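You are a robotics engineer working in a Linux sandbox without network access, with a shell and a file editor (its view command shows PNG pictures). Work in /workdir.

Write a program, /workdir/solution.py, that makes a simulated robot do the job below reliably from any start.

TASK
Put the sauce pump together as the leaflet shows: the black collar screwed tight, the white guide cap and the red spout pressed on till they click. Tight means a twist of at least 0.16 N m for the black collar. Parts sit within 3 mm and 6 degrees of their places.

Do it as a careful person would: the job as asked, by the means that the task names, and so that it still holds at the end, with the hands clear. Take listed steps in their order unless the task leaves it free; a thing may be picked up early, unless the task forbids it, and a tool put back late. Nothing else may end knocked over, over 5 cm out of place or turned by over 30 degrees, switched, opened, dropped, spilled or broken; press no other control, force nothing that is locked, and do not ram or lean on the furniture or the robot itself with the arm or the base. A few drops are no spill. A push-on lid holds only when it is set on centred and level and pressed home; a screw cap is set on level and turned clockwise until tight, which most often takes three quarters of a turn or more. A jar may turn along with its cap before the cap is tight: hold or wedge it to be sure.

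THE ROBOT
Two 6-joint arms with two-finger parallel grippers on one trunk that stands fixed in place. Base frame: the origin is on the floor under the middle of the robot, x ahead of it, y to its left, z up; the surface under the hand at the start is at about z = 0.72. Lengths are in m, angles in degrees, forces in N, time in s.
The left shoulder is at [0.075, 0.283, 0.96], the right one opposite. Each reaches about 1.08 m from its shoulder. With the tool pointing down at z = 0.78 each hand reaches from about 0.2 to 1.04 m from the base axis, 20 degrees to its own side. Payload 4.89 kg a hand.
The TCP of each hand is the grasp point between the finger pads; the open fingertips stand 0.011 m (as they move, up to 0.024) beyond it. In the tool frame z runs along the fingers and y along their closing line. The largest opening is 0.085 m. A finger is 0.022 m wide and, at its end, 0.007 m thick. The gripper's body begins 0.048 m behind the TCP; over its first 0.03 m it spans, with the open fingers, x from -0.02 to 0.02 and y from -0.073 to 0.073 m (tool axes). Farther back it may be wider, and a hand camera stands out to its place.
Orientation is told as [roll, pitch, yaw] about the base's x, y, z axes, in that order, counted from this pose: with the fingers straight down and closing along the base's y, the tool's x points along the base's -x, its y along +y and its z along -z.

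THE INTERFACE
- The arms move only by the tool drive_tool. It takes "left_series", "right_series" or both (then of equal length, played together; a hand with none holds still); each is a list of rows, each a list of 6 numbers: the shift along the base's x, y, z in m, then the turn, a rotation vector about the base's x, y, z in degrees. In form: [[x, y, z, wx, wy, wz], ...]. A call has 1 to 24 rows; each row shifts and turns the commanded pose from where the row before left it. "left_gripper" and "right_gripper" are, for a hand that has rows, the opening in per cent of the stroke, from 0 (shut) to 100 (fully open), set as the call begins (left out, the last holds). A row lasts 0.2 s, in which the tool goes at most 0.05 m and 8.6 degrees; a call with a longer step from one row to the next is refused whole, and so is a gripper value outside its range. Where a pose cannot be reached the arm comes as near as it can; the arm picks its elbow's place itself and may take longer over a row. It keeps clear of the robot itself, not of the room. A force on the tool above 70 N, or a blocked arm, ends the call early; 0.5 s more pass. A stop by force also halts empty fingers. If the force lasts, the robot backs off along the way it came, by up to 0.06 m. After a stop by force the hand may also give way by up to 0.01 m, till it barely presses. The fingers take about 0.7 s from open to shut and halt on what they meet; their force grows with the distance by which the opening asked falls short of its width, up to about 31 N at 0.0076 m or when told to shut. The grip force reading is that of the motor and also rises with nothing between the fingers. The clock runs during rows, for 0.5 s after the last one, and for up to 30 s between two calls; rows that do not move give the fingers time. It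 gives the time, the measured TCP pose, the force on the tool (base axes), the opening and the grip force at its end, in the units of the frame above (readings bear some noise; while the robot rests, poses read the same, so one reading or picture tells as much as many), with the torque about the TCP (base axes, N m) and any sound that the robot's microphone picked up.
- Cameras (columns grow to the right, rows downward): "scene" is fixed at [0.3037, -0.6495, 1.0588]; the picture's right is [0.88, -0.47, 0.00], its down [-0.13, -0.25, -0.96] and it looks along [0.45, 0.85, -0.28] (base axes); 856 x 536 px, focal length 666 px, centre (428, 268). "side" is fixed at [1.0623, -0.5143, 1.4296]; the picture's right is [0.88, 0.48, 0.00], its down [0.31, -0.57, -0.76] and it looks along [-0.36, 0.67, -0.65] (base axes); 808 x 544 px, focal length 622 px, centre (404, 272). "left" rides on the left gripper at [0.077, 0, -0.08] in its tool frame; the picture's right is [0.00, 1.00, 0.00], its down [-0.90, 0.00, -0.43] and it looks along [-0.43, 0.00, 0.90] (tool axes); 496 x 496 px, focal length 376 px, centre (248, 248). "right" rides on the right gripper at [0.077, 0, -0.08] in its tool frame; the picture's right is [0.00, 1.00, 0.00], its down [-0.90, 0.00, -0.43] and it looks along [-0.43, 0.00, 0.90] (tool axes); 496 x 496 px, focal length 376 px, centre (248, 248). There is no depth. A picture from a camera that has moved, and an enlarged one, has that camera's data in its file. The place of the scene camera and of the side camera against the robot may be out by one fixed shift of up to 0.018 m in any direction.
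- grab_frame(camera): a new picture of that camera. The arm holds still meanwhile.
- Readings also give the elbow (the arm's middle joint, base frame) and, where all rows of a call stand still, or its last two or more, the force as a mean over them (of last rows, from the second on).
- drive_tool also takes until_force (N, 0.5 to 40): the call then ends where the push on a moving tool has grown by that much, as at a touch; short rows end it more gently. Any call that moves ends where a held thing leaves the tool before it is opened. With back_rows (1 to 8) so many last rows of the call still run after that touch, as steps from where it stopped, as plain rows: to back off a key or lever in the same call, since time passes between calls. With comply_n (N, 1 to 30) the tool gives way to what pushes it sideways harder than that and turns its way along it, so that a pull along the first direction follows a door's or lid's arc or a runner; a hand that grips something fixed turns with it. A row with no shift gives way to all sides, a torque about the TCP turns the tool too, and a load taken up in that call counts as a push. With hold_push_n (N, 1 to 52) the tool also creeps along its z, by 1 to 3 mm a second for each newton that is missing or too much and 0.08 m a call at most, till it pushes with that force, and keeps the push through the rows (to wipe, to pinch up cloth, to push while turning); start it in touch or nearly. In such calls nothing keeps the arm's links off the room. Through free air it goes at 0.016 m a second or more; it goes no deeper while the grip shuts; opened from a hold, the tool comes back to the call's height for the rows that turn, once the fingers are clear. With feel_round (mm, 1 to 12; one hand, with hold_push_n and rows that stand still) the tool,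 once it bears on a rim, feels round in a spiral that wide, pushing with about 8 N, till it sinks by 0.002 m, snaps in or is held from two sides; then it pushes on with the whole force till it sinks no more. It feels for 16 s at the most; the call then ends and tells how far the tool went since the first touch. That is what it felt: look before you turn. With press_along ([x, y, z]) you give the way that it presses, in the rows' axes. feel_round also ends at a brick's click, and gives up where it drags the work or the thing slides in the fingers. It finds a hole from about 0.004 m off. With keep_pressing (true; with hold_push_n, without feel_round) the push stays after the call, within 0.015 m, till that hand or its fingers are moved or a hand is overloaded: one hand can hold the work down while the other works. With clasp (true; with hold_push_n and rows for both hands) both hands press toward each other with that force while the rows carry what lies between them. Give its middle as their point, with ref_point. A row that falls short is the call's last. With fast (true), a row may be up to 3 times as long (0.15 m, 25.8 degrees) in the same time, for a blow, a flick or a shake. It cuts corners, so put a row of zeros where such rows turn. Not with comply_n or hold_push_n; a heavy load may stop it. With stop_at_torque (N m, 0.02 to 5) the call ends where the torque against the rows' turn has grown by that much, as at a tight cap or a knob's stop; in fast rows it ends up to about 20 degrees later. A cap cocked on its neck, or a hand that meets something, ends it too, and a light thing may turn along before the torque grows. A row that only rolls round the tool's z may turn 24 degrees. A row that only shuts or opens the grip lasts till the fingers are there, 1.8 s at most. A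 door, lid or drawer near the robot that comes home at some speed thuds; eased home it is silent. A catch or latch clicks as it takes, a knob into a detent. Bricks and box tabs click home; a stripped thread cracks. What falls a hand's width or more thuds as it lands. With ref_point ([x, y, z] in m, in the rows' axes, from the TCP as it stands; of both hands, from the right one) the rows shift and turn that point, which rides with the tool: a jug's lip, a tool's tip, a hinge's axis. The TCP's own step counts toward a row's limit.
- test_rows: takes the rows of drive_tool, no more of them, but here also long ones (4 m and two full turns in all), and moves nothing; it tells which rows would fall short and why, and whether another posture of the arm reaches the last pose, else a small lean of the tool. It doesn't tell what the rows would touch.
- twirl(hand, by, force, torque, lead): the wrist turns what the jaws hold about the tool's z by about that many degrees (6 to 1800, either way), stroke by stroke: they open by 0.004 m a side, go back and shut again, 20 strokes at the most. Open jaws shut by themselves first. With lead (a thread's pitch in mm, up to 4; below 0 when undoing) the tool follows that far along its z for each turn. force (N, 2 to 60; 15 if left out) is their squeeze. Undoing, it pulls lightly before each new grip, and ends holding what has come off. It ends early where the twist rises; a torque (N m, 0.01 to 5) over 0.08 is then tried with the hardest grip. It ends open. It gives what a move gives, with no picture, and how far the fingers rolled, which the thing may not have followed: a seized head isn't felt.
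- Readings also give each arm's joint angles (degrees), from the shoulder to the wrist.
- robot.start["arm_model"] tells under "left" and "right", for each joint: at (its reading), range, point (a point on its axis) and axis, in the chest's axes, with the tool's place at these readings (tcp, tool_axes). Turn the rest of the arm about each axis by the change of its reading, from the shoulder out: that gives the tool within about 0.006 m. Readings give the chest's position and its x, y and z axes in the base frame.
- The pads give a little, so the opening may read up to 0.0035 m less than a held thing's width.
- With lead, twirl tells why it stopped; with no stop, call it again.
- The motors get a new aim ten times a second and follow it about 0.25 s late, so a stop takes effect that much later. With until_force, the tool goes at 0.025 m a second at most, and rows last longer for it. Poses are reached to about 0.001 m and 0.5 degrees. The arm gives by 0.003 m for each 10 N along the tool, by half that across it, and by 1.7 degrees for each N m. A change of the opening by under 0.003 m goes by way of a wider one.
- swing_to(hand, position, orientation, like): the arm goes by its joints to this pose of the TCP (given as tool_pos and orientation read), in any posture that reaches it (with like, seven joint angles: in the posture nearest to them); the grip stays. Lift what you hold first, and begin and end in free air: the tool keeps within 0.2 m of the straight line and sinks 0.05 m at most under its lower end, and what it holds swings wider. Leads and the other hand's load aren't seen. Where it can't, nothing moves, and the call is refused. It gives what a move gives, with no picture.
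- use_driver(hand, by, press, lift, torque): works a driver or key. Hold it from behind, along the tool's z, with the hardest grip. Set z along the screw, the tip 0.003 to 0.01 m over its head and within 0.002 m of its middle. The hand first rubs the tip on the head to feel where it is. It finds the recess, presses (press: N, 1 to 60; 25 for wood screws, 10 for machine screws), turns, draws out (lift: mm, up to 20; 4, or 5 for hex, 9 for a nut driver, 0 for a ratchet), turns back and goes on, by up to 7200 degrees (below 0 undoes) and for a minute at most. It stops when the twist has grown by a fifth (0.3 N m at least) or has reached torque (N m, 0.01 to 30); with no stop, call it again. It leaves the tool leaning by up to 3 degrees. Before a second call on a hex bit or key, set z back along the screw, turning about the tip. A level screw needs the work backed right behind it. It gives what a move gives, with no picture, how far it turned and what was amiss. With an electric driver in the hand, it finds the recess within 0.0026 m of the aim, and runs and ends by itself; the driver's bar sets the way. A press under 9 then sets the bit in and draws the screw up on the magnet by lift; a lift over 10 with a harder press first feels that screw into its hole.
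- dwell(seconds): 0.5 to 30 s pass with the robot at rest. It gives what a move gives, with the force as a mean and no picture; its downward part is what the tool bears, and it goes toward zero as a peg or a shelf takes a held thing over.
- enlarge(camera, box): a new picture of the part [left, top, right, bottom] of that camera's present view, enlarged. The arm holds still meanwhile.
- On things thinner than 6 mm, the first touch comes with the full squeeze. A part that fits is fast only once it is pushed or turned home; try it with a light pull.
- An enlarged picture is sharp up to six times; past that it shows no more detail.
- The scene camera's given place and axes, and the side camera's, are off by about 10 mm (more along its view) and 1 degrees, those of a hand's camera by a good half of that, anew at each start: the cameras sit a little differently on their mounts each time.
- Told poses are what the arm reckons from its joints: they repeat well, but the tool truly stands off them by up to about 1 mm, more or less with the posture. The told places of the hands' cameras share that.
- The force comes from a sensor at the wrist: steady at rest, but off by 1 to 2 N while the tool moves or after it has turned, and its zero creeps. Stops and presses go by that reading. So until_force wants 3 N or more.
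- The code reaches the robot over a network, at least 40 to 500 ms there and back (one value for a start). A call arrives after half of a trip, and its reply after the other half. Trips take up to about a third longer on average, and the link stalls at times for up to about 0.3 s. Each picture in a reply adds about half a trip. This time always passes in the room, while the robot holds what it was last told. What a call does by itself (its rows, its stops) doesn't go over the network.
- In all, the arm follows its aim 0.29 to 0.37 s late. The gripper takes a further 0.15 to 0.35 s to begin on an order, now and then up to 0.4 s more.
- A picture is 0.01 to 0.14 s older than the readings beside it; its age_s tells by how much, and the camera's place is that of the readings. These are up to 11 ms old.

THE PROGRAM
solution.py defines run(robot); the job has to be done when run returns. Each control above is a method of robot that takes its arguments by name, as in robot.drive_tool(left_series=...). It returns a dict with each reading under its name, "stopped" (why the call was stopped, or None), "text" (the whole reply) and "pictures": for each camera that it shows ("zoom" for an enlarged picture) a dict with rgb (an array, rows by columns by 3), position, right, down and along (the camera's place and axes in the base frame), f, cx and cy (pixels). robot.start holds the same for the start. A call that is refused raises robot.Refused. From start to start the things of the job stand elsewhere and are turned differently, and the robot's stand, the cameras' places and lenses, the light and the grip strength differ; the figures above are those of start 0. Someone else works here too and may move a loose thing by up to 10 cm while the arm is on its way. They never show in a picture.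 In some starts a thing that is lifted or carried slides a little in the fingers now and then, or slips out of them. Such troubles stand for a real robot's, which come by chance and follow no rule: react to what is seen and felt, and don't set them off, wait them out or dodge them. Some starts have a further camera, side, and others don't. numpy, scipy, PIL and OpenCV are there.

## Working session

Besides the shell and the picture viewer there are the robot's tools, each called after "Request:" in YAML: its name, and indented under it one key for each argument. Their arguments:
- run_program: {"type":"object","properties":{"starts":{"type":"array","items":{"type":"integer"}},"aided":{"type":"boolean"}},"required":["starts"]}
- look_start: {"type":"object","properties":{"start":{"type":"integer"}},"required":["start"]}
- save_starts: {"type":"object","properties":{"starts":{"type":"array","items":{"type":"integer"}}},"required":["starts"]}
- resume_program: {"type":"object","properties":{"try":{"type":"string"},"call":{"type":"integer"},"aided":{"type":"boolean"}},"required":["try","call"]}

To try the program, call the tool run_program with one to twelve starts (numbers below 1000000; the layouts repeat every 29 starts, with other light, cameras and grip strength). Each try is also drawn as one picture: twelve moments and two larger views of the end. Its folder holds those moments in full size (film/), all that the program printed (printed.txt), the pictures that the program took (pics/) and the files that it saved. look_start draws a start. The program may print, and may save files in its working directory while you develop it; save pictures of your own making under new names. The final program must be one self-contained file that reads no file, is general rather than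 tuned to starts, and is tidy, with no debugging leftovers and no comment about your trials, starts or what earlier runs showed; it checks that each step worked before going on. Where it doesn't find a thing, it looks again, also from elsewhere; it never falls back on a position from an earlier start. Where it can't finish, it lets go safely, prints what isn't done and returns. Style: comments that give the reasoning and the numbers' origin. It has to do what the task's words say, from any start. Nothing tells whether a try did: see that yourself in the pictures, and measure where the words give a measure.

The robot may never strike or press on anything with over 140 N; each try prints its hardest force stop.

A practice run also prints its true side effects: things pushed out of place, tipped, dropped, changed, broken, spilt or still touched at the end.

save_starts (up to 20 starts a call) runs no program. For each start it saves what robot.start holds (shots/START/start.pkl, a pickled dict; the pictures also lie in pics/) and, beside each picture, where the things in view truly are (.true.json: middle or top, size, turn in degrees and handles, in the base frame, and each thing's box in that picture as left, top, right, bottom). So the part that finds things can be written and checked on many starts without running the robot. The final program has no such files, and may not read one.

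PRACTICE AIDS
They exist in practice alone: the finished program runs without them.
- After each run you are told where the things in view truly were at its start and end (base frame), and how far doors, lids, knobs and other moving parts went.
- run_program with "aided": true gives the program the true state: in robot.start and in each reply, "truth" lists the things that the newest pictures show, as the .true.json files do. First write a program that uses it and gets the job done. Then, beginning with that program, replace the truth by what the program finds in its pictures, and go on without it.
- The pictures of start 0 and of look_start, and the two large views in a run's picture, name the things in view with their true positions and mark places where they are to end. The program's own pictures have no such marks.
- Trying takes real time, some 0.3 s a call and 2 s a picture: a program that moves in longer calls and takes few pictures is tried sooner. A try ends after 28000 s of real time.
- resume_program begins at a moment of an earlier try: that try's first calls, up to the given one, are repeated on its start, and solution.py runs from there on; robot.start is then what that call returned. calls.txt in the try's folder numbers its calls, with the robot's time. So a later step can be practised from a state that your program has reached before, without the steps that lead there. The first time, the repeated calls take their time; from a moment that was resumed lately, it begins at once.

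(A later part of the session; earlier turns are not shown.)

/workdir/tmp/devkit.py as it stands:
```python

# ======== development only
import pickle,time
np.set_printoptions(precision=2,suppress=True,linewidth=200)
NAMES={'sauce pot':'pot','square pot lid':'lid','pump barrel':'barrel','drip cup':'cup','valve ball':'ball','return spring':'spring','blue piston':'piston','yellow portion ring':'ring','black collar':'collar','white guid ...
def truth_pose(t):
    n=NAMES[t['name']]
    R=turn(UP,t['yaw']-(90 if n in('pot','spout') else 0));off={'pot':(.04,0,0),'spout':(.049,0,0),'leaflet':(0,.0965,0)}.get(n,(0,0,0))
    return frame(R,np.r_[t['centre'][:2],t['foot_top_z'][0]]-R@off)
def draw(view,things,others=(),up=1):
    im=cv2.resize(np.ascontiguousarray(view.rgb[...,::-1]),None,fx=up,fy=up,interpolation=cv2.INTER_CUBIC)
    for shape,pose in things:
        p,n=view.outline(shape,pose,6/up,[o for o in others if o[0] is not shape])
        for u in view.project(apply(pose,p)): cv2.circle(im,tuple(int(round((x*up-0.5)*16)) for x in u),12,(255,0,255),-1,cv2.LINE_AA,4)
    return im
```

```bash
cd /workdir; sed -n 1,400p src/h_job.py
```

```text
# ---------------------------------------------------------------- the job

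LOOK = 0.055        # a part is halted this far over its mate, so that the camera sees both
STAGING = 3.0       # the cost of setting a part down on the way, to grip it anew
# A right fit has half or more of its edges borne out, a wrong one a third at most. The spring shows only
# where a coil touches its outline, the black collar has little contrast, and the pot's rim is much like the lid's.
SURE = {name: 0.4 for name in SHAPES} | {"spring": 0.25, "collar": 0.33, "lid": 0.55}
CLEAR = 0.6         # a fit that is poorer than this may be only half right
# Where a part that has caught is tried next, in mm along and across the camera's view, which tells depth least well.
PECKS = [(-1, 0), (1, 0), (0, 0.8), (0, -0.8), (-2.2, 0), (2.2, 0), (0, 2), (0, -2), (-3.5, 0), (3.5, 0)]
PARK = {"left": (0.42, 0.42, 1.1), "right": (0.42, -0.42, 1.1)}     # short of the table, out of the other's way
# Places, leans and rolls from which the hand cameras see the whole table, each spot from several sides.
OUTLOOKS = {
    "left": [((0.52, 0.36, 1.12), -10, 35), ((0.66, 0.16, 1.1), 0, 15), ((0.8, 0.42, 1.1), -5, 0),
             ((0.94, 0.46, 1.08), 35, -150), ((0.92, 0.16, 1.08), 35, 150)],
    "right": [((0.4, 0.0, 1.12), -15, -40), ((0.5, -0.22, 1.1), -10, -25), ((0.78, -0.18, 1.1), 0, -15),
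              ((0.7, -0.08, 1.1), 15, 150)],
}
# Places over the table, in easy reach of both arms, where one hand can pass a part to the other.
MEETINGS = [(x, y, z) for x in (0.5, 0.62, 0.74) for y in (-0.1, 0.05, 0.2) for z in (0.97, 1.07)]
# Until the things are found, anything up to the leaflet's height may stand anywhere.
UNKNOWN = (Shape([Box((0.3, -1, 0), (2, 1, TABLE + 0.27))]), np.eye(4))


class Plan(NamedTuple):
    cost: float
    arm: Arm
    tool: np.ndarray
    opening: float
    direct: bool        # whether the part can be fitted from this grip


def level_freedom(name, pose):
    """How far off the pose of a thing may be whose height and tilt are known; the arm itself errs by 1 mm."""
    upward = np.abs(pose[2, :3])
    return np.r_[0.003 - 0.002 * upward, 2 * upward * (1, 1, name not in STEPS or STEPS[name].period > 0)]


class Job:
    def __init__(self, robot):
        self.robot = robot
        self.arms = [Arm(robot, "left"), Arm(robot, "right")]
        self.poses = {}         # where each thing is, but for the one in a hand
        self.doubts = {name: [] for name in SHAPES}     # places at which a close look did not show it
        self.mishaps = {name: [] for name in STEPS}     # tool poses at which it could not be gripped
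        self.lookouts = {}      # for each part offered to the pump: the arm, and a pose to look at it from
        self.fast = set()       # parts that have clicked or been screwed, and must not be pulled at
        self.fitted = []
        self.origins = {}       # where each part was last picked up from the table
        self.table = None
        self.level = TABLE      # of the pot's foot, as the hand that is fitting a part sees it
        self.fixtures = [TRUNK, UNKNOWN]
        self.surveys = 0
        self.dragged = False

    # -------- moving about

    def things(self, *without):
        return [(SHAPES[name], pose) for name, pose in self.poses.items() if name not in without]

    def other(self, arm):
        return self.arms[arm is self.arms[0]]

    def obstacles(self, arm, *without):
        """What an arm has to keep clear of while the other one is parked."""
        other = self.other(arm)
        return self.things(*without) + self.fixtures + other.body(other.facing(PARK[other.hand]))

    def go(self, arm, goal, opening=None):
        other = self.other(arm)
        things = self.things() + self.fixtures + other.body(other.pose)
        arm.follow(route(arm, goal, things, arm.opening if opening is None else opening), opening=opening)
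        if apart(arm.pose, goal) > 0.005:
            raise Trouble(f"the {arm.hand} hand fell short of its goal")

    @staticmethod
    def is_parked(arm):
        return np.linalg.norm(arm.pose[:3, 3] - PARK[arm.hand]) < 0.01

    def park(self, arm):
        if not self.is_parked(arm):
            self.go(arm, arm.facing(PARK[arm.hand]))

    def travel(self, arm, goal, opening=None):
        self.park(self.other(arm))
        self.go(arm, goal, opening)

    # -------- finding and measuring

    def calibrate(self):
        for arm in self.arms:
            arm.calibrate()
            for outlook in OUTLOOKS[arm.hand]:      # the pads may need another background to show well
                if arm.mount_share < 0.8:
                    self.travel(arm, arm.facing(*outlook), 0.085)
                    arm.calibrate()

    def survey(self):
        """Looks over the table, each time from somewhat other places, and finds all things anew."""
        aside = 0.04 * heading(137 * self.surveys) * (self.surveys > 0)     # the golden angle never repeats
        self.surveys += 1
        cameras = []
        for arm in sorted(self.arms, key=self.is_parked):
            cameras.append([])
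            for position, lean, roll in OUTLOOKS[arm.hand]:
                try:
                    self.travel(arm, arm.facing(position + aside, lean, roll), None if arm.load else 0.085)
                    cameras[-1].append(arm.look())
                except NoWay:
                    continue
        search, earlier, self.poses = Search(cameras), self.poses, {}
        self.table = search.table
        # A part that was lost comes last, so that nothing else is taken for it.
        for name in sorted(COLOURS, key=lambda name: name not in earlier and name in self.origins):
            if name not in {*self.fitted, *self.fast, *(arm.load for arm in self.arms)}:
                pose = search.find(name, earlier.get(name), self.doubts[name], self.surveys > 1)
                if pose is None and name not in STEPS:
                    pose = earlier.get(name)
                if pose is not None:
                    self.poses[name] = pose
                if pose is not None and name == "pot":
                    self.move_pump(pose)
                search.know(self.things())
        if "leaflet" in self.poses:
            self.fixtures = [TRUNK, *search.room(self.poses["leaflet"])]

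    def move_pump(self, pot):
        """Sets the pot's pose, upright on the table. What is fitted goes along with it."""
        self.poses["pot"] = frame(turn(UP, bearing(pot[:3, 0])), np.r_[pot[:2, 3], self.level])
        for name in {*self.fitted, *self.fast}:
            self.poses[name] = self.place(name, STEPS[name].home)

    def fit(self, name, pose, views, freedom, span):
        """The pose near this one that the views bear out best, and how well."""
        shape = SHAPES[name]
        loads = [(SHAPES[arm.load], arm.pose @ arm.held) for arm in self.arms if arm.load not in (None, name)]
        fits = fit_widely(shape, pose, views, freedom, span, self.things(name) + loads)
        # Of fits that are about as good, the one that is nearer to what was expected is the likelier.
        ways = np.linalg.norm([apply(found, shape.middle) - apply(pose, shape.middle) for found, _ in fits], axis=1)
        return fits[np.argmax([share for _, share in fits] - np.minimum(0.3 * (ways / span) ** 2, 0.1))]

    def measure(self, name, pose, views, freedom, span):
        found, share = self.fit(name, pose, views, freedom, span)
        if share < SURE[name]:
            raise Unseen(f"the {name} is not where it was expected")
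        return found

    def look_at(self, arm, name, pose, freedom, span):
        """The pose of a thing as an enlarged picture shows it."""
        return self.measure(name, pose, [arm.look(apply(pose, SHAPES[name].corners), span + 0.006)], freedom, span)

    def close_looks(self, name, views):
        """Arms and tool poses for a close look at a part, best first: unhindered, and unlike the views so far."""
        middle, way = apply(self.poses[name], SHAPES[name].middle), 0.17 + SHAPES[name].extent
        marks, looks = apply(self.poses[name], SHAPES[name].corners[::5]) + 0.002 * UP, []
        for arm in self.arms:
            # The part is to show near the middle of the picture, a little over the fingers.
            tools = np.array([arm.facing(middle, lean, roll) @ frame(origin=-apply(MOUNT, (0, -0.1 * way, way)))
                              for lean in range(-15, 61, 15) for roll in range(0, 360, 30)])
            costs, joints = rate(arm, tools, [-0.02 * UP], hand_balls(0.085), self.obstacles(arm))
            # The left arm does most of the fitting, and a change of arms between two views takes time.
            costs += effort(arm.joints, joints) + 0.3 * (arm.hand == "right")
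            costs += 2 * (bool(views) and self.is_parked(arm))
            for cost, tool in zip(costs[np.isfinite(costs)], tools[np.isfinite(costs)]):
                eye = apply(tool, MOUNT[:3, 3])
                hidden = np.any([shape.hides(apply(inverse(at), marks), apply(inverse(at), eye))
                                 for shape, at in self.things(name)], 0)
                # A slant of 28 degrees shows both top and side, and two views 30 degrees apart tell the depth.
                slant = angle_between(eye - middle, UP)
                parallax = min([angle_between(eye - middle, view.eye - middle) for view in views] + [30])
                looks.append((cost + 5 * hidden.mean() + abs(slant - 28) / 20 - parallax / 8, arm, tool))
        return [look[1:] for look in sorted(looks, key=lambda look: look[0])]

    def close_views(self, name, count):
        """Enlarged views of a thing from this many sides."""
        views = []
        for _ in range(count):
            for arm, tool in self.close_looks(name, views)[:5]:
                with contextlib.suppress(NoWay):
                    self.travel(arm, tool, 0.085)
                    views.append(arm.look(apply(self.poses[name], SHAPES[name].corners), 0.016))
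                    break
        return views

    def evidence(self, name, pose, share, views):
        """How much speaks for a fit: the edge points that are borne out, less those that are not."""
        return (share - 0.45) * sum(len(view.outline(SHAPES[name], pose, 4, self.things(name))[0]) for view in views)

    def inspect(self, name):
        """Measures a loose part from close by and from two sides, which tells its height and its tilt."""
        shape, pose, views = SHAPES[name], self.poses[name], self.close_views(name, 2)
        starts = [pose]
        if name in TWO_SIDED and self.surveys > 1:      # a survey hardly tells which way up it has landed
            starts.append(pose @ turned_about(shape.middle, [1, 0, 0], 180))
        fits = [self.fit(name, start, views, freedom_of(name), 0.01) for start in starts]
        found, share = max(fits, key=lambda fit: self.evidence(name, *fit, views))
        while 0.3 < share < CLEAR:      # a part that leans on something may be farther off than one fit reaches
            further, better = self.fit(name, found, views, freedom_of(name), 0.01)
            if better < share + 0.02:
                break
            found, share = further, better
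        if share < SURE[name]:
            self.doubts[name].append(apply(pose, shape.middle))
            raise Unseen(f"the {name} is not where it was expected")
        flat = self.flat(name, found)
        self.poses[name] = found if flat is None else self.fit(name, flat, views, level_freedom(name, flat), 0.003)[0]

    def flat(self, name, pose):
        """A part that nearly rests flat on the table or a board does so exactly: that pose, or None."""
        shape, up = SHAPES[name], pose[2, :3]       # the vertical in the part's own axes
        ups = [rest[2, :3] for rest in rests(name)]
        if not STEPS[name].period:                  # a round part may lie on any side
            ups = [turn(UP, bearing(up) - bearing(other)) @ other for other in ups]
        best = min(ups, key=lambda other: angle_between(other, up))
        axes, middle = pose[:3, :3] @ align(best, up), apply(pose, shape.middle)
        height = apply(resting(name, axes), shape.middle)[2]
        levels = level_under(apply(pose, shape.corners), self.things())
        level = levels[np.argmin(np.abs(levels + height - middle[2]))]
        # Over a board's edge, a part may truly lean by as much as the board's thickness makes it.
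        leaning = np.degrees(PLATE / np.ptp(shape.corners @ axes[:2].T, axis=0).max())
        limit = min(0.6 * leaning, 6) if np.ptp(levels) else 7
        if angle_between(best, up) < limit and abs(middle[2] - level - height) < 0.006:
            return frame(axes, np.r_[middle[:2], level + height] - axes @ shape.middle)
        return None

    def search_pump(self, name):
        """Seeks a lost part on top of the pot and on its foot plate, where only its edges can give it away."""
        shape, pot, others, views = SHAPES[name], self.poses["pot"], self.things(name), self.close_views("pot", 3)
        tiles = np.vstack([lattice(0.028, 0.028, 0.056) + (SEAT, 0, PLATE + 0.003),
                           lattice(0.028, 0.056, 0.056) + 0.107 * UP])
        shifts, scores, poses = lattice(0.004, 0.012, 0.012) @ pot[:3, :3].T, [], []
        ways = postures(name, True, np.degrees(0.007 / shape.extent))
        for (posture, turns), tile in itertools.product(ways, apply(pot, tiles)):
            for angle in turns:
                pose = frame(turn(UP, angle), tile) @ posture
                matches = match_shifts(shape, pose, shifts, views, 0.004, others)
                poses.append(shifted(pose, shifts[np.argmax(matches)]))
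                scores.append(matches.max())
        poses = np.array(poses)
        places = poses[:, :3, :] @ np.r_[shape.middle, 1]
        scores = np.array(scores) * np.sqrt(np.mean([view.sees(places, others) for view in views], 0))
        scores[clearance(placed(poses, load_balls(name, np.eye(4))), others) < -0.005] = -np.inf
        fits = [self.fit(name, poses[k], views, freedom_of(name), 0.008) for k in best_apart(scores, places, 0.01, 6)]
        evidence = [self.evidence(name, *fit, views) for fit in fits]
        if max(evidence, default=0) < 25:       # chance gives up to 15, a part in full view over 100
            raise Unseen(f"the {name} is nowhere to be seen")
        self.poses[name] = fits[np.argmax(evidence)][0]

    def locate(self, name):
        """Measures a loose part where the survey has shown it, or else seeks it on the pump if it has been dropped."""
        try:
            if name not in self.poses:
                raise Unseen(f"the {name} is nowhere to be seen")
            self.inspect(name)
        except Unseen:
            if name not in self.origins:
                raise
            self.search_pump(name)
            self.inspect(name)

    def measure_load(self, arm):
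        """Measures the held part; tells whether it has slid or swung in the fingers."""
        name, before = arm.load, arm.pose @ arm.held
        freedom = np.array([0.003, 0.003, 0.003, *[4 * (name != "ball")] * 2, 3 * bool(STEPS[name].period)])
        pose, share = before, SURE[name]
        for times, span, gain in ((1, 0.007, 0), (3, 0.018, 0.04)):     # a freer fit has to be clearly better
            if share < CLEAR:
                views = [arm.look(apply(before, SHAPES[name].corners), span + 0.006)]
                found, better = self.fit(name, before, views, times * freedom, span)
                if better > share + gain:
                    pose, share = found, better
        if pose is before:
            raise Unseen(f"the {name} does not show in the fingers")
        change = max(1000 * np.linalg.norm(pose[:3, 3] - before[:3, 3]), angle_between(pose[:3, 2], before[:3, 2]))
        # One coil of the spring looks like the next, so a change of less than two coils tells nothing.
        if name == "spring" and change < 4.5:
            return False
        arm.held = inverse(arm.pose) @ pose
        return change > 3       # mm or degrees

    def measure_pump(self, arm):
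        """Measures the pump in the very posture for fitting the held part, so that the arm's own error
        drops out. Returns how far the rod's tip leans aside, if the part goes over it."""
        step = STEPS[arm.load]
        pose, mouth = self.poses[step.mate], self.place(arm.load, step.entry)[:3, 3]
        around = np.vstack([apply(pose, SHAPES[step.mate].corners), mouth])
        views = [arm.look(np.clip(around, mouth - 0.08, mouth + 0.08), 0.012)]
        freedom = level_freedom(step.mate, pose)
        try:
            found = self.measure(step.mate, pose, views, freedom, 0.005)
        except Unseen:      # the pot turns a little as the collar is tightened
            found = self.measure(step.mate, pose, views, freedom * (3, 3, 1, 1, 1, 3), 0.012)
        self.level = np.clip(self.level + found[2, 3] - pose[2, 3], TABLE - 0.004, TABLE + 0.004)
        self.move_pump(found @ inverse(pose) @ self.poses["pot"])
        if step.entry != ROD_TIP:
            return np.zeros(3)
        piston = self.poses["piston"]       # its short head lets the rod lean
        found = self.measure("piston", piston, views, [0.0005, 0.0005, 0, 3, 3, 0], 0.004)
        return apply(found, UP * 0.08) - apply(piston, UP * 0.08)

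    # -------- choosing grips and places

    def place(self, name, height=None):
        """The pose of a part at this height over its place; by default where the hand lets go of it."""
        step = STEPS[name]
        return self.poses["pot"] @ frame(origin=(step.across, 0, step.home + step.drop if height is None else height))

    def spots(self, arm, name, pose):
        """Poses to stand a part in: on level places with room around them, handy for this arm and for the left one."""
        tops = height_map(self.things(name))
        radius = np.ptp(SHAPES[name].corners[:, 1]) / 2
        size = int(2 * (radius + 0.012) / CELL) + 1
        level = ndimage.maximum_filter(tops, size) == ndimage.minimum_filter(tops, size)
        room = ndimage.distance_transform_edt(tops < 0.009) * CELL - radius
        fit = level & (room > 0.025) & (ndimage.distance_transform_edt(self.table) * CELL > radius + 0.07)
        places = np.c_[CELLS[fit], TABLE + tops[fit]]
        awkward = np.max([np.abs(np.linalg.norm((places - one.kinematics.base)[:, :2], axis=1) - 0.62) - 0.15
                          for one in (arm, self.arms[0])], 0)
        way = sum(np.linalg.norm((places - end[:3, 3])[:, :2], axis=1) for end in (pose, self.poses["pot"]))
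        scores = np.minimum(room[fit], 0.1) - np.maximum(awkward, 0) - 0.03 * way
        return [frame(origin=places[k]) for k in best_apart(scores, places, 0.08, 6)]

    def plan(self, name, staging=STAGING, without=()):
        """The cheapest way to pick a part up so that it can be fitted, or stood up, or passed to the other hand."""
        step, pose = STEPS[name], self.poses[name]
        spins = TURNS + (0 if step.period else bearing(pose[2, :3]))        # the first has the fingers close level
        alike = (TURNS[:, None] - TURNS) % (step.period or 15) == 0
        tilt, best = angle_between(pose[:3, 2], UP), None
        aims = {"fit": 0, "stand": staging, **({"pass": staging + 6} if tilt > 45 else {})}
        choices = [(cost + extra, aim, held, arm) for cost, fits, held in holds(name, tilt)
                   for aim, extra in aims.items() if fits or aim != "fit" for arm in self.arms]
        spots = {arm: self.spots(arm, name, pose) for arm in self.arms}
        things = {arm: self.obstacles(arm, name, *without) for arm in self.arms}
        for cost, aim, held, arm in sorted(choices, key=lambda choice: choice[0]):
            if best and cost >= best.cost - 0.5:
                break
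            tools = spun(pose, spins) @ inverse(held)
            # The fingers come with 8 mm to spare on either side, or with 4 mm where there is no more room.
            narrow, joints = rate_picks(arm, name, tools, pose, 0.008, things[arm])
            if not np.isfinite(narrow).any():
                continue
            wide = rate_picks(arm, name, tools, pose, 0.016, things[arm])[0]
            total = cost + np.minimum(wide, narrow + 1.5) + effort(arm.joints, joints)
            for mishap in self.mishaps[name]:       # a difference of 1 between the matrices is a turn of 41 degrees
                total += 4 * (np.linalg.norm(tools - mishap, axis=(1, 2)) < 1)
            onward = 0 if aim == "pass" else np.inf     # the cost of letting go of it from each of these grips
            for target in {"fit": [self.place(name)], "stand": spots[arm], "pass": []}[aim]:
                rise = step.entry - step.home - step.drop + LOOK if aim == "fit" else HOVER
                places, ends = rate_places(arm, name, spun(target, spins) @ inverse(held), rise, things[arm])
                onward = np.where(alike | (aim != "fit"), places + effort(joints[:, None], ends), np.inf).min(1)
                if np.isfinite(total + onward).any():
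                    break
            total += onward
            for k in np.argsort(total):
                cheaper = total[k] < (best.cost if best else np.inf)
                if cheaper and (aim != "pass" or takings(name, inverse(tools[k]) @ pose)):
                    opening = step.width + (0.016 if wide[k] < narrow[k] + 1.5 else 0.008)
                    best = Plan(total[k], arm, tools[k], opening, aim == "fit")
        return best

    def choose_place(self, arm, targets, period, rise):
        """Of these poses for the held part, turned about the vertical by any multiple of the period, the handiest."""
        things = self.obstacles(arm)
        for target in targets:
            middle = apply(target, SHAPES[arm.load].middle * UP)
            poses = np.array([turned_about(middle, UP, angle) @ target for angle in range(0, 360, period)])
            costs, joints = rate_places(arm, arm.load, poses @ inverse(arm.held), rise, things, reserve=0.2)
            if rise == HOVER:       # on the table, the part itself needs room too
                costs[clearance(placed(poses, load_balls(arm.load, np.eye(4))) + (0, 0, 0.007, 0), things) < 0] = np.inf
            if np.isfinite(costs).any():
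                return poses[np.argmin(costs + effort(arm.joints, joints))]
        raise NoWay(f"the {arm.hand} hand cannot put the {arm.load} down")

    # -------- handling

    def make_room(self, name):
        """Sets aside a loose part that keeps the hands from this one."""
        def distance(other):
            return apart(self.poses[other], self.poses[name])

        for other in sorted(set(STEPS) & set(self.poses) - {name, *self.fitted}, key=distance):
            if distance(other) < 0.2 and self.plan(name, without=[other]):
                self.inspect(other)
                plan = self.plan(other, staging=0)
                if plan:
                    self.pick(other, plan)
                    return self.set_down(plan.arm)
        self.doubts[name].append(apply(self.poses[name], SHAPES[name].middle))
        raise Trouble(f"no hand can get at the {name}")

    @staticmethod
    def grasp(arm, name, pose, tool):
        """Takes the open hand the last way to the part at this pose, and shuts it."""
        width, opening = STEPS[name].width, arm.opening
        arm.move(back_off(tool, 0.045))
        if arm.touch(tool):
            arm.move(back_off(arm.pose, HOVER))
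            raise Trouble(f"the fingers met something on their way to the {name}")
```

```bash
cd /workdir; sed -n 401,790p src/h_job.py
```

```text
        arm.open_to(width - 0.008)      # 7.6 mm short of the width gives the full squeeze
        if abs(arm.opening - width) > 0.004:
            arm.open_to(opening)
            arm.move(back_off(arm.pose, HOVER))
            raise Trouble(f"the fingers missed the {name}")
        arm.load, arm.held = name, inverse(arm.pose) @ pose
        on_axis = apply(arm.held, UP * apply(inverse(arm.held), (0, 0, 0.01))[2])
        arm.held[1, 3] -= on_axis[1]    # the fingers centre what they close on

    def pick(self, name, plan):
        """Picks a part up as planned."""
        arm = plan.arm
        held = inverse(plan.tool) @ self.poses[name]
        self.mishaps[name].append(plan.tool)        # unless it goes well
        self.travel(arm, back_off(plan.tool, HOVER), plan.opening)
        # A last look from here takes out the arm's own error, and tells if the part has been moved meanwhile.
        before = self.poses[name]
        try:
            self.poses[name] = self.look_at(arm, name, before, level_freedom(name, before), 0.005)
        except Unseen:
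            if arm.preview(arm.pose).sees(apply(before, SHAPES[name].corners), self.things(name)).mean() > 0.4:
                raise
        self.grasp(arm, name, self.poses[name], self.poses[name] @ inverse(held))
        pose = self.poses.pop(name)
        self.doubts[name], self.mishaps[name] = [], []
        arm.lift(0.02, 0.007)
        if np.linalg.norm((pose - self.place(name))[:2, 3]) < 0.03:     # it is taken off the pump
            arm.lift(max(STEPS[name].entry - self.height(pose), 0))
        else:
            self.origins[name] = pose

    def let_go(self, arm):
        name = arm.load
        self.poses[name] = arm.pose @ arm.held
        arm.release(STEPS[name].width + 0.01)
        arm.lift(HOVER)

    def meeting(self, giver):
        """Tool poses for the hand that holds a part and for the parked one that is to take it."""
        taker, width, options = self.other(giver), STEPS[giver.load].width, []
        things, hand = self.things() + self.fixtures, hand_balls(width + 0.016)
        gives = np.array([frame(axes, place) for axes in Rotation.random(300, 0).as_matrix() for place in MEETINGS])
        costs, joints = rate(giver, gives, approach(gives), hand, things, reserve=4)
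        gives, costs = gives[np.isfinite(costs)], (costs + effort(giver.joints, joints))[np.isfinite(costs)]
        for rank, taking in enumerate(takings(giver.load, giver.held)):
            takes = gives @ taking
            total, joints = rate(taker, takes, approach(takes), hand, things, reserve=4)
            total += costs + effort(taker.joints, joints) + rank / 4
            options += [(total[k], gives[k], takes[k]) for k in np.argsort(total)[:4] if np.isfinite(total[k])]
        for _, give, take in sorted(options, key=lambda option: option[0]):
            with contextlib.suppress(NoWay):
                route(giver, give, things + taker.body(taker.pose), width)
                route(taker, back_off(take, HOVER + 0.02), things + giver.body(give), width + 0.016)
                return give, take
        raise NoWay(f"the hands cannot meet with the {giver.load}")

    def hand_over(self, giver):
        """Passes the held part to the other hand, which takes it from its top. Tells whether there was a way."""
        taker, name = self.other(giver), giver.load
        try:
            self.park(taker)
            give, take = self.meeting(giver)
            self.go(giver, give)
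            with contextlib.suppress(Unseen):       # the fingers have 8 mm to spare
                if self.measure_load(giver):
                    raise Trouble(f"the {name} has slid in the fingers")
            self.go(taker, back_off(take, HOVER + 0.02), STEPS[name].width + 0.016)
        except NoWay:
            return False
        self.grasp(taker, name, giver.pose @ giver.held, take)
        giver.release(STEPS[name].width + 0.008)
        giver.move(back_off(giver.aim, HOVER + 0.02), 0.015)
        return True

    def set_down(self, arm):
        """Sets the held part down: upright where there is room if that can be, else as it was found, else as it is."""
        name, now = arm.load, arm.pose @ arm.held
        spots = self.spots(arm, name, now)
        try:
            pose = self.choose_place(arm, spots, 5, HOVER)
        except NoWay:
            if arm.held[2, 2] > -0.7 and self.hand_over(arm):       # it was held from its side or its foot
                return self.set_down(self.other(arm))
            as_it_is = [spot @ resting(name, TOOL_DOWN @ arm.held[:3, :3]) for spot in spots]
            pose = self.choose_place(arm, [self.origins.get(name, now)] + as_it_is, 5, HOVER)
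        self.travel(arm, shifted(pose, UP * 0.03) @ inverse(arm.held))
        with contextlib.suppress(Unseen):       # the touch will tell when it is down
            self.measure_load(arm)
        if not arm.touch(shifted(pose, UP * 0.006) @ inverse(arm.held)):
            arm.touch(shifted(pose, -UP * 0.012) @ inverse(arm.held), 3.5, 0.0015)
        self.let_go(arm)

    def fetch(self, name):
        """Gets a part into a hand in a grip that serves for fitting it; returns that arm."""
        for moves in range(4):
            self.unload()
            self.locate(name)
            plan = self.plan(name, STAGING * (1 + 3 * moves))
            if not plan:
                self.make_room(name)
                continue
            with contextlib.suppress(NoWay):        # the next plan avoids this grip
                self.pick(name, plan)
                if plan.direct:
                    return plan.arm
        raise Trouble(f"the {name} cannot be held the right way")

    def hindrances(self):
        """For how many parts the pot stands badly: too far for a hand to come from straight above, or in their way."""
        collar = self.place("collar", STEPS["collar"].entry + LOOK + 0.03)[:3, 3]
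        count = int(all(arm.kinematics.margin(arm.kinematics.solve(arm.facing(collar)))[0] < 6 for arm in self.arms))
        for name in STEPS:
            if name in self.poses and apart(self.poses[name], self.poses["pot"]) < 0.22:
                others = [other for other in STEPS if other != name]
                count += not self.plan(name, 0, others) and bool(self.plan(name, 0, others + ["pot"]))
        return count

    def draw_pot_near(self):
        """If the pot stands badly, draws it by one of its walls a little way to where it stands better."""
        pot, arm, best = self.poses["pot"], self.arms[0], None
        least = 0 if self.dragged else self.hindrances()
        inward = bearing(arm.kinematics.base - pot[:3, 3])
        things = self.things("pot")

        def gaps(shift):
            return np.array([gap(SHAPES["pot"], shifted(pot, shift), *thing) for thing in things])

        # Less than 5 cm, so that it is still in its place.
        for way, angle in itertools.product((0.042, 0.028), (0, 25, -25, 50, -50, 80, -80)):
            shift = way * heading(inward + angle)
            if least and all(np.all(gaps(shift * k / 4) >= np.minimum(gaps(0), 0.004)) for k in (1, 2, 3, 4)):
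                self.poses["pot"] = shifted(pot, shift)
                count = self.hindrances()
                if count < least:
                    least, best = count, shift
        self.poses["pot"] = pot
        if best is None:
            return
        grips = itertools.product(range(0, 360, 90), (0, -0.02, 0.02), (0, -15, 15), (0, 180))
        tools = np.array([pot @ frame(turn(UP, side)) @ frame(origin=(along, 0.0585, 0.108))        # a wall's top
                          @ frame(turn([0, 1, 0], lean) @ turn(UP, flip) @ TOOL_DOWN)
                          for side, along, lean, flip in grips])
        ways = [0.02 * UP, HOVER * UP, best, best + HOVER * UP]
        costs, joints = rate(arm, tools, ways, hand_balls(0.025, 0.003), self.obstacles(arm, "pot"))
        # A pull through the pot's middle does not turn it.
        costs += effort(arm.joints, joints) + 50 * np.abs(np.cross(tools[:, :3, 3] - pot[:3, 3], unit(best))[:, 2])
        if np.isfinite(costs).any():
            self.drag(arm, tools[np.argmin(costs)], best)

    def drag(self, arm, tool, shift):
        """Pinches the pot's wall with the tool at this pose, and slides the pot over the table."""
        wall = inverse(self.poses["pot"]) @ tool
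        self.travel(arm, shifted(tool, UP * 0.1), 0.025)
        self.measure_pot(arm, 0.005)
        tool = self.poses["pot"] @ wall
        arm.move(shifted(tool, UP * 0.03))
        if not arm.touch(tool):
            arm.open_to(0)
            self.dragged = arm.opening > 0.0015     # the wall is 3 mm thick
        if self.dragged:
            arm.move(shifted(tool, shift), 0.004)
            arm.open_to(0.025)
            self.move_pump(arm.pose @ inverse(wall))
        arm.lift(0.1)
        if not self.dragged:
            raise Trouble("the fingers missed the pot's wall")
        self.measure_pot(arm, 0.012)

    def measure_pot(self, arm, span):
        pot = self.poses["pot"]
        self.move_pump(self.look_at(arm, "pot", pot, level_freedom("pot", pot) * span / 0.005, span))

    # -------- fitting

    def height(self, pose):
        return pose[2, 3] - self.poses["pot"][2, 3]

    def overlook(self, arm, tool):
        """The nearest pose to this one at which the held part hides little of its mate."""
        mate, back = STEPS[arm.load].mate, bearing(-tool[:3, 0])
        tools = np.array([tool] + [shifted(tool, way * heading(back + angle)) for way in (0.015, 0.03, 0.05, 0.08)
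                                   for angle in (0, 45, -45, 90, -90, 135, -135, 180)])
        hand = np.vstack([hand_balls(arm.opening), load_balls(arm.load, arm.held)])
        able = np.isfinite(rate(arm, tools, [-0.01 * UP], hand, self.obstacles(arm), 0.2)[0])
        seen = able * [len(arm.preview(tool).outline(SHAPES[mate], self.poses[mate], 2, self.things(mate))[0])
                       for tool in tools]
        return tools[np.argmax(seen >= 0.7 * seen.max())]

    def lower(self, arm, tool, depth):
        """Lowers the held part along tool(height); tells whether it has got to this depth."""
        name, step = arm.load, STEPS[arm.load]
        heights, end = [min(self.height(arm.pose @ arm.held), step.entry + LOOK)], depth - 0.004 * (not step.drop)
        while heights[-1] > end:
            # A stop takes effect 0.33 s late: at 1 mm a row that adds 5 N, which no part minds.
            ticklish = any(abs(heights[-1] - spot) < 0.009 for spot in (step.entry, step.entry - 0.015, depth))
            heights.append(max(heights[-1] - (0.001 if ticklish else 0.004), end))
        touched = arm.follow([tool(height) for height in heights], until_force=6)
        if name in CLICKING and "snap" not in arm.heard and self.height(arm.pose @ arm.held) < depth + 0.007:
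            arm.touch(shifted(arm.aim, -UP * 0.012), 12, 0.001)     # from 22 N on, the fingers would slide
        if name in CLICKING and "snap" in arm.heard:
            return True
        if not touched or self.height(arm.pose @ arm.held) > depth + 0.003:
            self.measure_load(arm)
        return self.height(arm.pose @ arm.held) < depth + (0.0015 if name in CLICKING else 0.003)

    def insert(self, arm):
        """Lines the held part up with the pump, lowers it into its place and lets go."""
        name, step = arm.load, STEPS[arm.load]
        depth = THREAD_START if name == "collar" else step.home + step.drop

        def tool(height):
            share = np.clip((height - step.entry + 0.04) / 0.025, 0, 1)     # a part on the rod draws it upright
            return shifted(self.place(name, height) @ spin, aside + share * lean) @ inverse(arm.held)

        aside = lean = np.zeros(3)
        for _ in range(3):
            pose = self.choose_place(arm, [self.place(name, depth)], step.period or 5, step.entry - depth + LOOK)
            spin = frame((inverse(self.place(name)) @ pose)[:3, :3])
            self.lookouts[name] = arm, inverse(self.poses["pot"]) @ shifted(tool(depth), UP * HOVER)
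            self.travel(arm, self.overlook(arm, tool(step.entry + LOOK)))
            if not self.measure_load(arm):
                break
        lean = self.measure_pump(arm)
        arm.move(tool(step.entry + LOOK))
        along = unit(arm.pose[:3, 0] * (1, 1, 0))
        pecks = [(x * along + y * np.cross(UP, along)) / 1000 for x, y in PECKS]
        for _ in range(14):
            arm.heard = ""
            if self.lower(arm, tool, depth):
                break
            push = arm.force
            arm.lift(0.006, 0.003)
            push = (push - arm.force) * (1, 1, 0)
            # A chamfer pushes the part toward the hole; at rest the readings scatter by about 0.4 N.
            guided = np.linalg.norm(push) > 1.2 and np.linalg.norm(aside) < 0.0035
            aside = aside + 0.001 * unit(push) if guided else pecks.pop(0) if pecks else np.zeros(3)
        else:
            raise Trouble(f"the {name} does not go on")
        if name in CLICKING + ("collar",):
            self.fast.add(name)
        self.let_go(arm)

    def clasp_collar(self, arm, height):
        """Sets the open hand upright around the collar, whose foot is at this height."""
        width = STEPS["collar"].width
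        axes = align(arm.aim[:3, 2], -UP) @ arm.aim[:3, :3]
        if arm.touch(frame(axes, self.place("collar", height + fingertip(width))[:3, 3]), opening=width + 0.013):
            raise Trouble("the fingers met something on their way to the collar")

    def screw(self):
        """Turns the collar until the twist has been reached twice running, each time with a new grip."""
        arm, rolled, stops = self.go_to_lookout("collar"), 0, 0
        start = self.height(self.poses["collar"])
        while stops < 2:
            if rolled > 2.5 * THREAD_TURN:
                raise Trouble("the collar does not get tight")
            # The hand creeps up while it twirls, so it is set back every two strokes.
            self.clasp_collar(arm, max(start - rolled / 360 * THREAD_PITCH / 1000, STEPS["collar"].home))
            turned, tight = arm.twirl(60 if stops else 310)
            rolled, stops = rolled + max(turned, 30), (stops + 1) * tight
        arm.lift(HOVER)

    def aim_spout(self):
        """If the spout is on but has swung aside, turns it toward the cup."""
        home, width = self.place("spout"), STEPS["spout"].width
        swing = bearing((inverse(home) @ self.poses["spout"])[:3, 0])
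        if abs(swing) < 3:
            return
        arm = self.go_to_lookout("spout")
        tool = shifted(self.poses["pot"] @ self.lookouts["spout"][1], -UP * (HOVER - 0.001))
        swung = turned_about(home[:3, 3], UP, swing) @ tool
        arm.move(shifted(swung, UP * 0.045))
        if arm.touch(swung):
            raise Trouble("the fingers met something on their way to the spout")
        arm.open_to(width - 0.008)
        arm.move(tool, stop_at_torque=0.2)
        arm.release(width + 0.01)
        arm.lift(HOVER)

    def go_to_lookout(self, name):
        """Takes the hand that has fitted a part to where it can see it; returns that arm."""
        arm, tool = self.lookouts[name]
        tool = self.poses["pot"] @ tool
        if STEPS[name].drop:        # the camera has to look straight down the barrel
            eye = self.place(name, STEPS[name].entry + 0.15)
            tools = spun(eye, TURNS) @ frame(TOOL_DOWN) @ frame(origin=-arm.mount[:3, 3])
            costs, joints = rate(arm, tools, [-0.01 * UP], hand_balls(arm.opening), self.obstacles(arm))
            tool = tools[np.argmin(costs + effort(arm.joints, joints))]
        if apart(arm.pose, tool) > 0.015:
            self.travel(arm, tool, max(arm.opening, STEPS[name].width + 0.01))
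        return arm

    def check(self, name):
        """Looks whether a part that has been let go sits in its place."""
        arm, step = self.go_to_lookout(name), STEPS[name]
        home = self.place(name, step.home)
        around = apply(home, SHAPES[name].corners)
        around[:, 2] = np.maximum(around[:, 2], around[:, 2].max() - 0.05)
        views = [arm.look(around, 0.012)]
        if name in SUNK:
            shape, bar = SUNK[name]
            fits = fit_widely(shape, home, views, [0.002, 0.002, 0, 0, 0, 0], 0.004, ())
            return max(share for _, share in fits) > bar
        freedom = np.array([0.002, 0.002, 0.003, 2, 2, 3 * bool(step.period)])
        pose, share = self.fit(name, home, views, freedom, 0.008)
        if share < CLEAR:       # it may have stuck a little higher up, and crooked
            stuck, better = self.fit(name, shifted(home, UP * 0.008), views, 3 * freedom, 0.012)
            if better > max(share, SURE[name]) + 0.1:
                pose, share = stuck, better
        if share < (0.67 if name == "cup" else SURE[name]):     # the empty seat matches the cup by 0.58
            return False
        self.poses[name] = pose
        miss = difference(home, pose)       # 3 mm and 6 degrees are allowed; a picture tells height least well
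        return np.linalg.norm(miss[:2]) < 0.003 and -0.005 < miss[2] < 0.003 and np.linalg.norm(miss[3:]) < 4

    def fit_part(self, name):
        """One step of the leaflet, with its check."""
        # After trouble, a part that was being offered to the pump may have dropped into its place.
        offered = name in self.lookouts and not any(arm.load for arm in self.arms)
        if name not in self.fast and not (offered and self.check(name)):
            self.insert(self.fetch(name))
        if name == "collar":
            self.screw()
        if not self.check(name):
            if name == "spout" and name in self.fast:
                self.aim_spout()
            raise Trouble(f"the {name} does not sit right")
        self.fitted.append(name)
        self.level = TABLE
        self.move_pump(self.poses["pot"])

    # -------- the whole

    def withdraw(self):
        """Takes the hands straight up out of whatever they were at."""
        for arm in self.arms:
            way = [pose for pose in straight(arm.aim, shifted(arm.aim, UP * (TABLE + 0.28 - arm.aim[2, 3])), 0.015)
                   if pose[2, 3] > arm.aim[2, 3] and arm.kinematics.margin(arm.kinematics.solve(pose))[0] > 0]
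            if way and not arm.load:
                arm.open_to(arm.opening + 0.008)
            arm.follow(way)

    def unload(self):
        for arm in self.arms:
            if arm.load:
                self.set_down(arm)

    def persist(self, what, action, *arguments, attempts=8):
        """Does a step; after trouble, looks over the table and tries again. Tells whether it got done."""
        for attempt in range(attempts):
            try:
                if attempt:
                    self.withdraw()
                    with contextlib.suppress(NoWay):        # a survey may yet show room for the part
                        self.unload()
                    self.survey()
                action(*arguments)
                return True
            except (Trouble, ValueError, LookupError) as trouble:       # the sums can fail on a useless picture
                print(f"{what}: {trouble}")
        return False

    def prepare(self):
        if not self.surveys:
            self.calibrate()
            self.survey()
        if "pot" not in self.poses:
            raise Trouble("the pot is nowhere to be seen")

    def leave(self):
        self.unload()
        for arm in sorted(self.arms, key=lambda arm: arm.pose[2, 3]):
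            self.park(arm)

    def work(self):
        if self.persist("looking round", self.prepare):
            self.persist("drawing the pot near", self.draw_pot_near, attempts=3)        # the job may do without
            for name in STEPS:
                if name not in self.fitted and not self.persist(name, self.fit_part, name):
                    break
        self.persist("leaving", self.leave)
        missing = [name + " (still in a hand)" * any(arm.load == name for arm in self.arms)
                   for name in STEPS if name not in self.fitted]
        print("Not fitted: " + ", ".join(missing) if missing else "The pump is put together.")


def run(robot):
    Job(robot).work()
```

```bash
cd /workdir; cat tmp/devrun.py; cat tmp/build.py; cat tmp/devdrop_tail.py
```

```text
# ======== logging harness
BORE=False
LOG=open('log.txt','w');TRUTH={};COUNT=[0];ROBOT=[None]
import builtins,traceback
def log(*a): builtins.print('#%d t%.0f'%(ROBOT[0].n,ROBOT[0].t),*a,file=LOG,flush=True)
def print(*a): builtins.print('#%d t%.0f'%(ROBOT[0].n,ROBOT[0].t),*a);log('PRINT',*a)
class Logged:
    def __init__(s,robot): s.robot=robot;s.start=robot.start;s.Refused=robot.Refused;s.n=0;s.t=0;ROBOT[0]=s
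    def __getattr__(s,k):
        f=getattr(s.robot,k)
        def call(**a):
            if s.t>2600: raise SystemError('time')
            r=f(**a);s.n+=1;s.t=r.get('t',s.t)
            if r.get('pictures'):
                for t in r.get('truth') or []: TRUTH[NAMES.get(t['name'],t['name'])]=dict(t,n=s.n)
            if k in('drive_tool','twirl','dwell'):
                h='right' if 'right_series' in a or a.get('hand')=='right' else 'left'
                extra={x:y for x,y in r.items() if not x.startswith(('left_','right_','chest','left joints','right joints')) and x not in('t','text','truth','pictures') and not x.startswith('stopped in') and y}
                opt={x:(round(y,1) if isinstance(y,float) else y) for x,y in a.items() if not x.endswith('series')}
                log('   ',k[:5],h[0],len(a.get(h+'_series',[])),opt or '',r[h+'_tool_pos'],'F',r[h+'_ft_force'],'T',r[h+'_torque'],'o',r[h+'_opening'],{x:(y[:y.find(';')][-40:] if x=='stopped' and 'was asked' in y else y) for x,y in extra.items()} or '')
            return r
        return call
def wrapfit(f):
    def fit(self,name,pose,views,freedom,span,*a,**k):
        caller=[c for c in [x.name for x in traceback.extract_stack()][::-1] if c not in('measure','look_at','fit')][0]
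        t0=time.process_time();p,share=f(self,name,pose,views,freedom,span,*a,**k);COUNT[0]+=1;tr=TRUTH.get(name);err=''
        if tr and tr['n']==self.robot.n:
            off={'pot':(.04,0,.0525),'spout':(.049,0,.0135)}.get(name,SHAPES[name].middle)
            err='ERR %s tilt %.0f true %s'%(((apply(p,off)-tr['centre'])*1e3).round(1),angle_between(p[:3,2],UP),tr['tilt'])
            if name in('pot','spout','lid'): err+=' yaw %.1f'%wrap(bearing(p[:3,0])-tr['yaw'],90)
        log('FIT f%03d %s %s share %.2f moved'%(COUNT[0],caller,name,share),(difference(pose,p)*[1e3,1e3,1e3,1,1,1]).round(1),'at',(p[:3,3]*1000).round(1),err,'%.1fs'%(time.process_time()-t0))
        if views:
            ims=[cv2.resize(draw(v,[(SHAPES[name],p)],self.things(name)),(496,496)) for v in views]
            cv2.imwrite('f%03d_%s.jpg'%(COUNT[0],name),np.hstack(ims))
            pickle.dump(dict(name=name,pose=pose,found=p,share=share,freedom=freedom,span=span,truth=tr,poses=self.poses,loads=[(a.load,a.pose@a.held) for a in self.arms if a.load],
                views=[dict(tool=v.tool,pose=v.pose,f=v.f,centre=v.centre,rgb=cv2.imencode('.jpg',v.rgb,[1,95])[1],opening=v.opening) for v in views]),open('f%03d.pkl'%COUNT[0],'wb'))
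        return p,share
    return fit
import sys
Job.fit=wrapfit(Job.fit)
def wraplook(f):
    def look(self,*a,**k):
        v=f(self,*a,**k);v.opening=self.opening;return v
    return look
Arm.look=wraplook(Arm.look)
def traced(name):
    f=getattr(Job,name)
    def g(self,*a,**k):
        if name=='fit_part': save(self,a[0]+str(self.robot.n))
        if name=='fit_part' and a[0] in('ball','spring') and a[0] not in self.lookouts and BORE:
            self.lookouts[a[0]]=self.lookouts['collar'];keep=dict(self.poses);log('EMPTY BORE');self.check(a[0]);self.poses=keep;del self.lookouts[a[0]]
        t0=time.process_time();r=f(self,*a,**k)
        if name=='plan':
            if sys._getframe(1).f_code.co_name=='fetch': log('PLAN',a[0],r and (r.arm.hand,'cost %.1f lean %.0f'%(r.cost,angle_between(-r.tool[:3,2],self.poses[a[0]][:3,2])),r.opening,r.direct),'%.1fs'%(time.process_time()-t0))
        elif name=='survey':
            log('SURVEY %.0fs'%(time.process_time()-t0),{n:(None if n not in self.poses else ((apply(self.poses[n],{'pot':(.04,0,.0525),'spout':(.049,0,.0135)}.get(n,SHAPES[n].middle))-TRUTH[n]['centre'])*1e3).round().astype(int).tolist() if n in TRUTH else self.poses[n][:3,3].round(3).tolist()) for n in SHAPES if n!='leaflet'})
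        elif name=='calibrate': log('CAL',[round(x.mount_share,2) for x in self.arms])
        elif name=='fit_part': log('DONE',a[0])
        elif name=='lower': log('LOWER',a[0].load,r,'rest %.1f'%((self.height(a[0].pose@a[0].held)-a[2])*1e3))
        elif name=='check': log('CHECK',a[0],r)
        else: log(name.upper(),*[x for x in a if isinstance(x,str)])
        return r
    setattr(Job,name,g)
for n in('plan','survey','calibrate','fit_part','set_down','drag','lower','check'): traced(n)
def save(job,tag):
    pickle.dump(dict(n=job.robot.n,model=MODEL,arms=[{k:v for k,v in vars(a).items() if k not in('robot','kinematics')} for a in job.arms],job={**{k:v for k,v in vars(job).items() if k not in('robot','arms','prepare','draw_pot_near')},'fixtures':[(getattr(s.solids[0],'half',None),s.solids[0].at,p) for s,p in job.fixtures],'lookouts':{n:(job.arms.index(a),p) for n,(a,p) in job.lookouts.items()}}),open('state_'+tag+'.pkl','wb'))
def run(robot):
    global MODEL
    robot=Logged(robot);state=globals().get('STATE')
    if state:
        r=robot.dwell(seconds=.5);state=pickle.loads(base64.b64decode(STATES[min(STATES,key=lambda t:abs(t-r['t']))]))
        MODEL=state['model'];robot.n=state['n']+1;robot.start={**MODEL,**r}
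    else: MODEL={k:robot.start[k] for k in('arm_model','chest axes','chest position')}
    job=Job(robot)
    if state:
        vars(job).update(state['job']);job.prepare=job.draw_pot_near=lambda:None;job.fixtures=[(SMOKER if h is None else Shape([Box(-h,h,at)]),p) for h,at,p in job.fixtures];job.lookouts={n:(job.arms[a],p) for n,(a,p) in job.lookouts.items()}
        for a,d in zip(job.arms,state['arms']): vars(a).update(d)
    try: job.work()
    except Exception as e: traceback.print_exc(file=LOG);print('CRASH',repr(e)[:100])
import sys,glob,base64,os,pickle
s=''.join(open(f).read() for f in sorted(glob.glob('/workdir/src/*.py')))
if len(sys.argv)>1:
    s+=open('/workdir/tmp/devkit.py').read()
    if len(sys.argv)>2:
        S={}
        for f in sys.argv[2:]:
            st=pickle.load(open(f,'rb')) if 0 else None
            n=''.join(c for c in os.path.basename(f) if c.isdigit())
            t=[float(l.split()[1]) for l in open(os.path.dirname(f)+'/calls.txt') if l.split()[0]==n][0]
            S[t]=base64.b64encode(open(f,'rb').read()).decode()
        s+='\nimport base64\nSTATES=%r\nSTATE=True\n'%S
    s+=open(sys.argv[1]).read()
open('/workdir/solution.py','w').write(s);compile(s,'solution.py','exec')

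# ======== practice drops
import zlib
DROP=dict(rng=None,plan=None,last=None)
def wrapfollow(f):
    def follow(self,poses,opening=None,**options):
        if DROP['rng'] is None:
            DROP['rng']=rng=np.random.default_rng(zlib.crc32(self.robot.start['pictures']['scene']['rgb'].tobytes()) if 'scene' in self.robot.start.get('pictures',{}) else 1)
            DROP['plan']={} if globals().get('STATE') else {n:('carry' if rng.random()<.7 else 'lower') for n in rng.choice(list(STEPS),NDROP,replace=False,p=np.array([3,3,1,1,1,1,1,1,3,3])/18)}
            log('DROPS',DROP['plan'])
        rng=DROP['rng'];name=self.load;caller=sys._getframe(1).f_code.co_name
        if name and DROP['plan'].get(name)=={'go':'carry','lower':'lower'}.get(caller,0):
            del DROP['plan'][name];k=int(rng.integers(1,len(poses)) if caller=='go' else rng.integers(1,12)) if len(poses)>1 else 1
            f(self,poses[:k],opening,**options);self.load=None;self.heard=''
            f(self,poses[k:k+3] or [self.aim],STEPS[name].width+.008);self.robot.dwell(seconds=1)
            DROP['last']=name;log('DROPPED',name,caller,k,len(poses),'from',(self.pose@self.held)[:3,3].round(3))
            raise Trouble(f'the {name} was let fall')
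        return f(self,poses,opening,**options)
    return follow
Arm.follow=wrapfollow(Arm.follow)
def wrapsurvey(f):
    def survey(self):
        f(self);n=DROP['last']
        if n and n not in self.fitted:
            t=TRUTH.get(n);rel=None if t is None else apply(inverse(self.poses['pot']),t['centre']).round(3)
            log('LANDED',n,t and (t['centre'],'tilt',t['tilt'],'seen at',t['n'],'rel pot',rel.tolist()),'found',n in self.poses and (apply(self.poses[n],SHAPES[n].middle).round(3).tolist(),round(angle_between(self.poses[n][:3,2],UP))))
            DROP['count']=DROP.get('count',0)+1 if DROP.get('who')==n else 1;DROP['who']=n
            if DROP['count']>=3: raise SystemError('gave up on '+n)
    return survey
Job.survey=wrapsurvey(Job.survey)
NDROP=5
```

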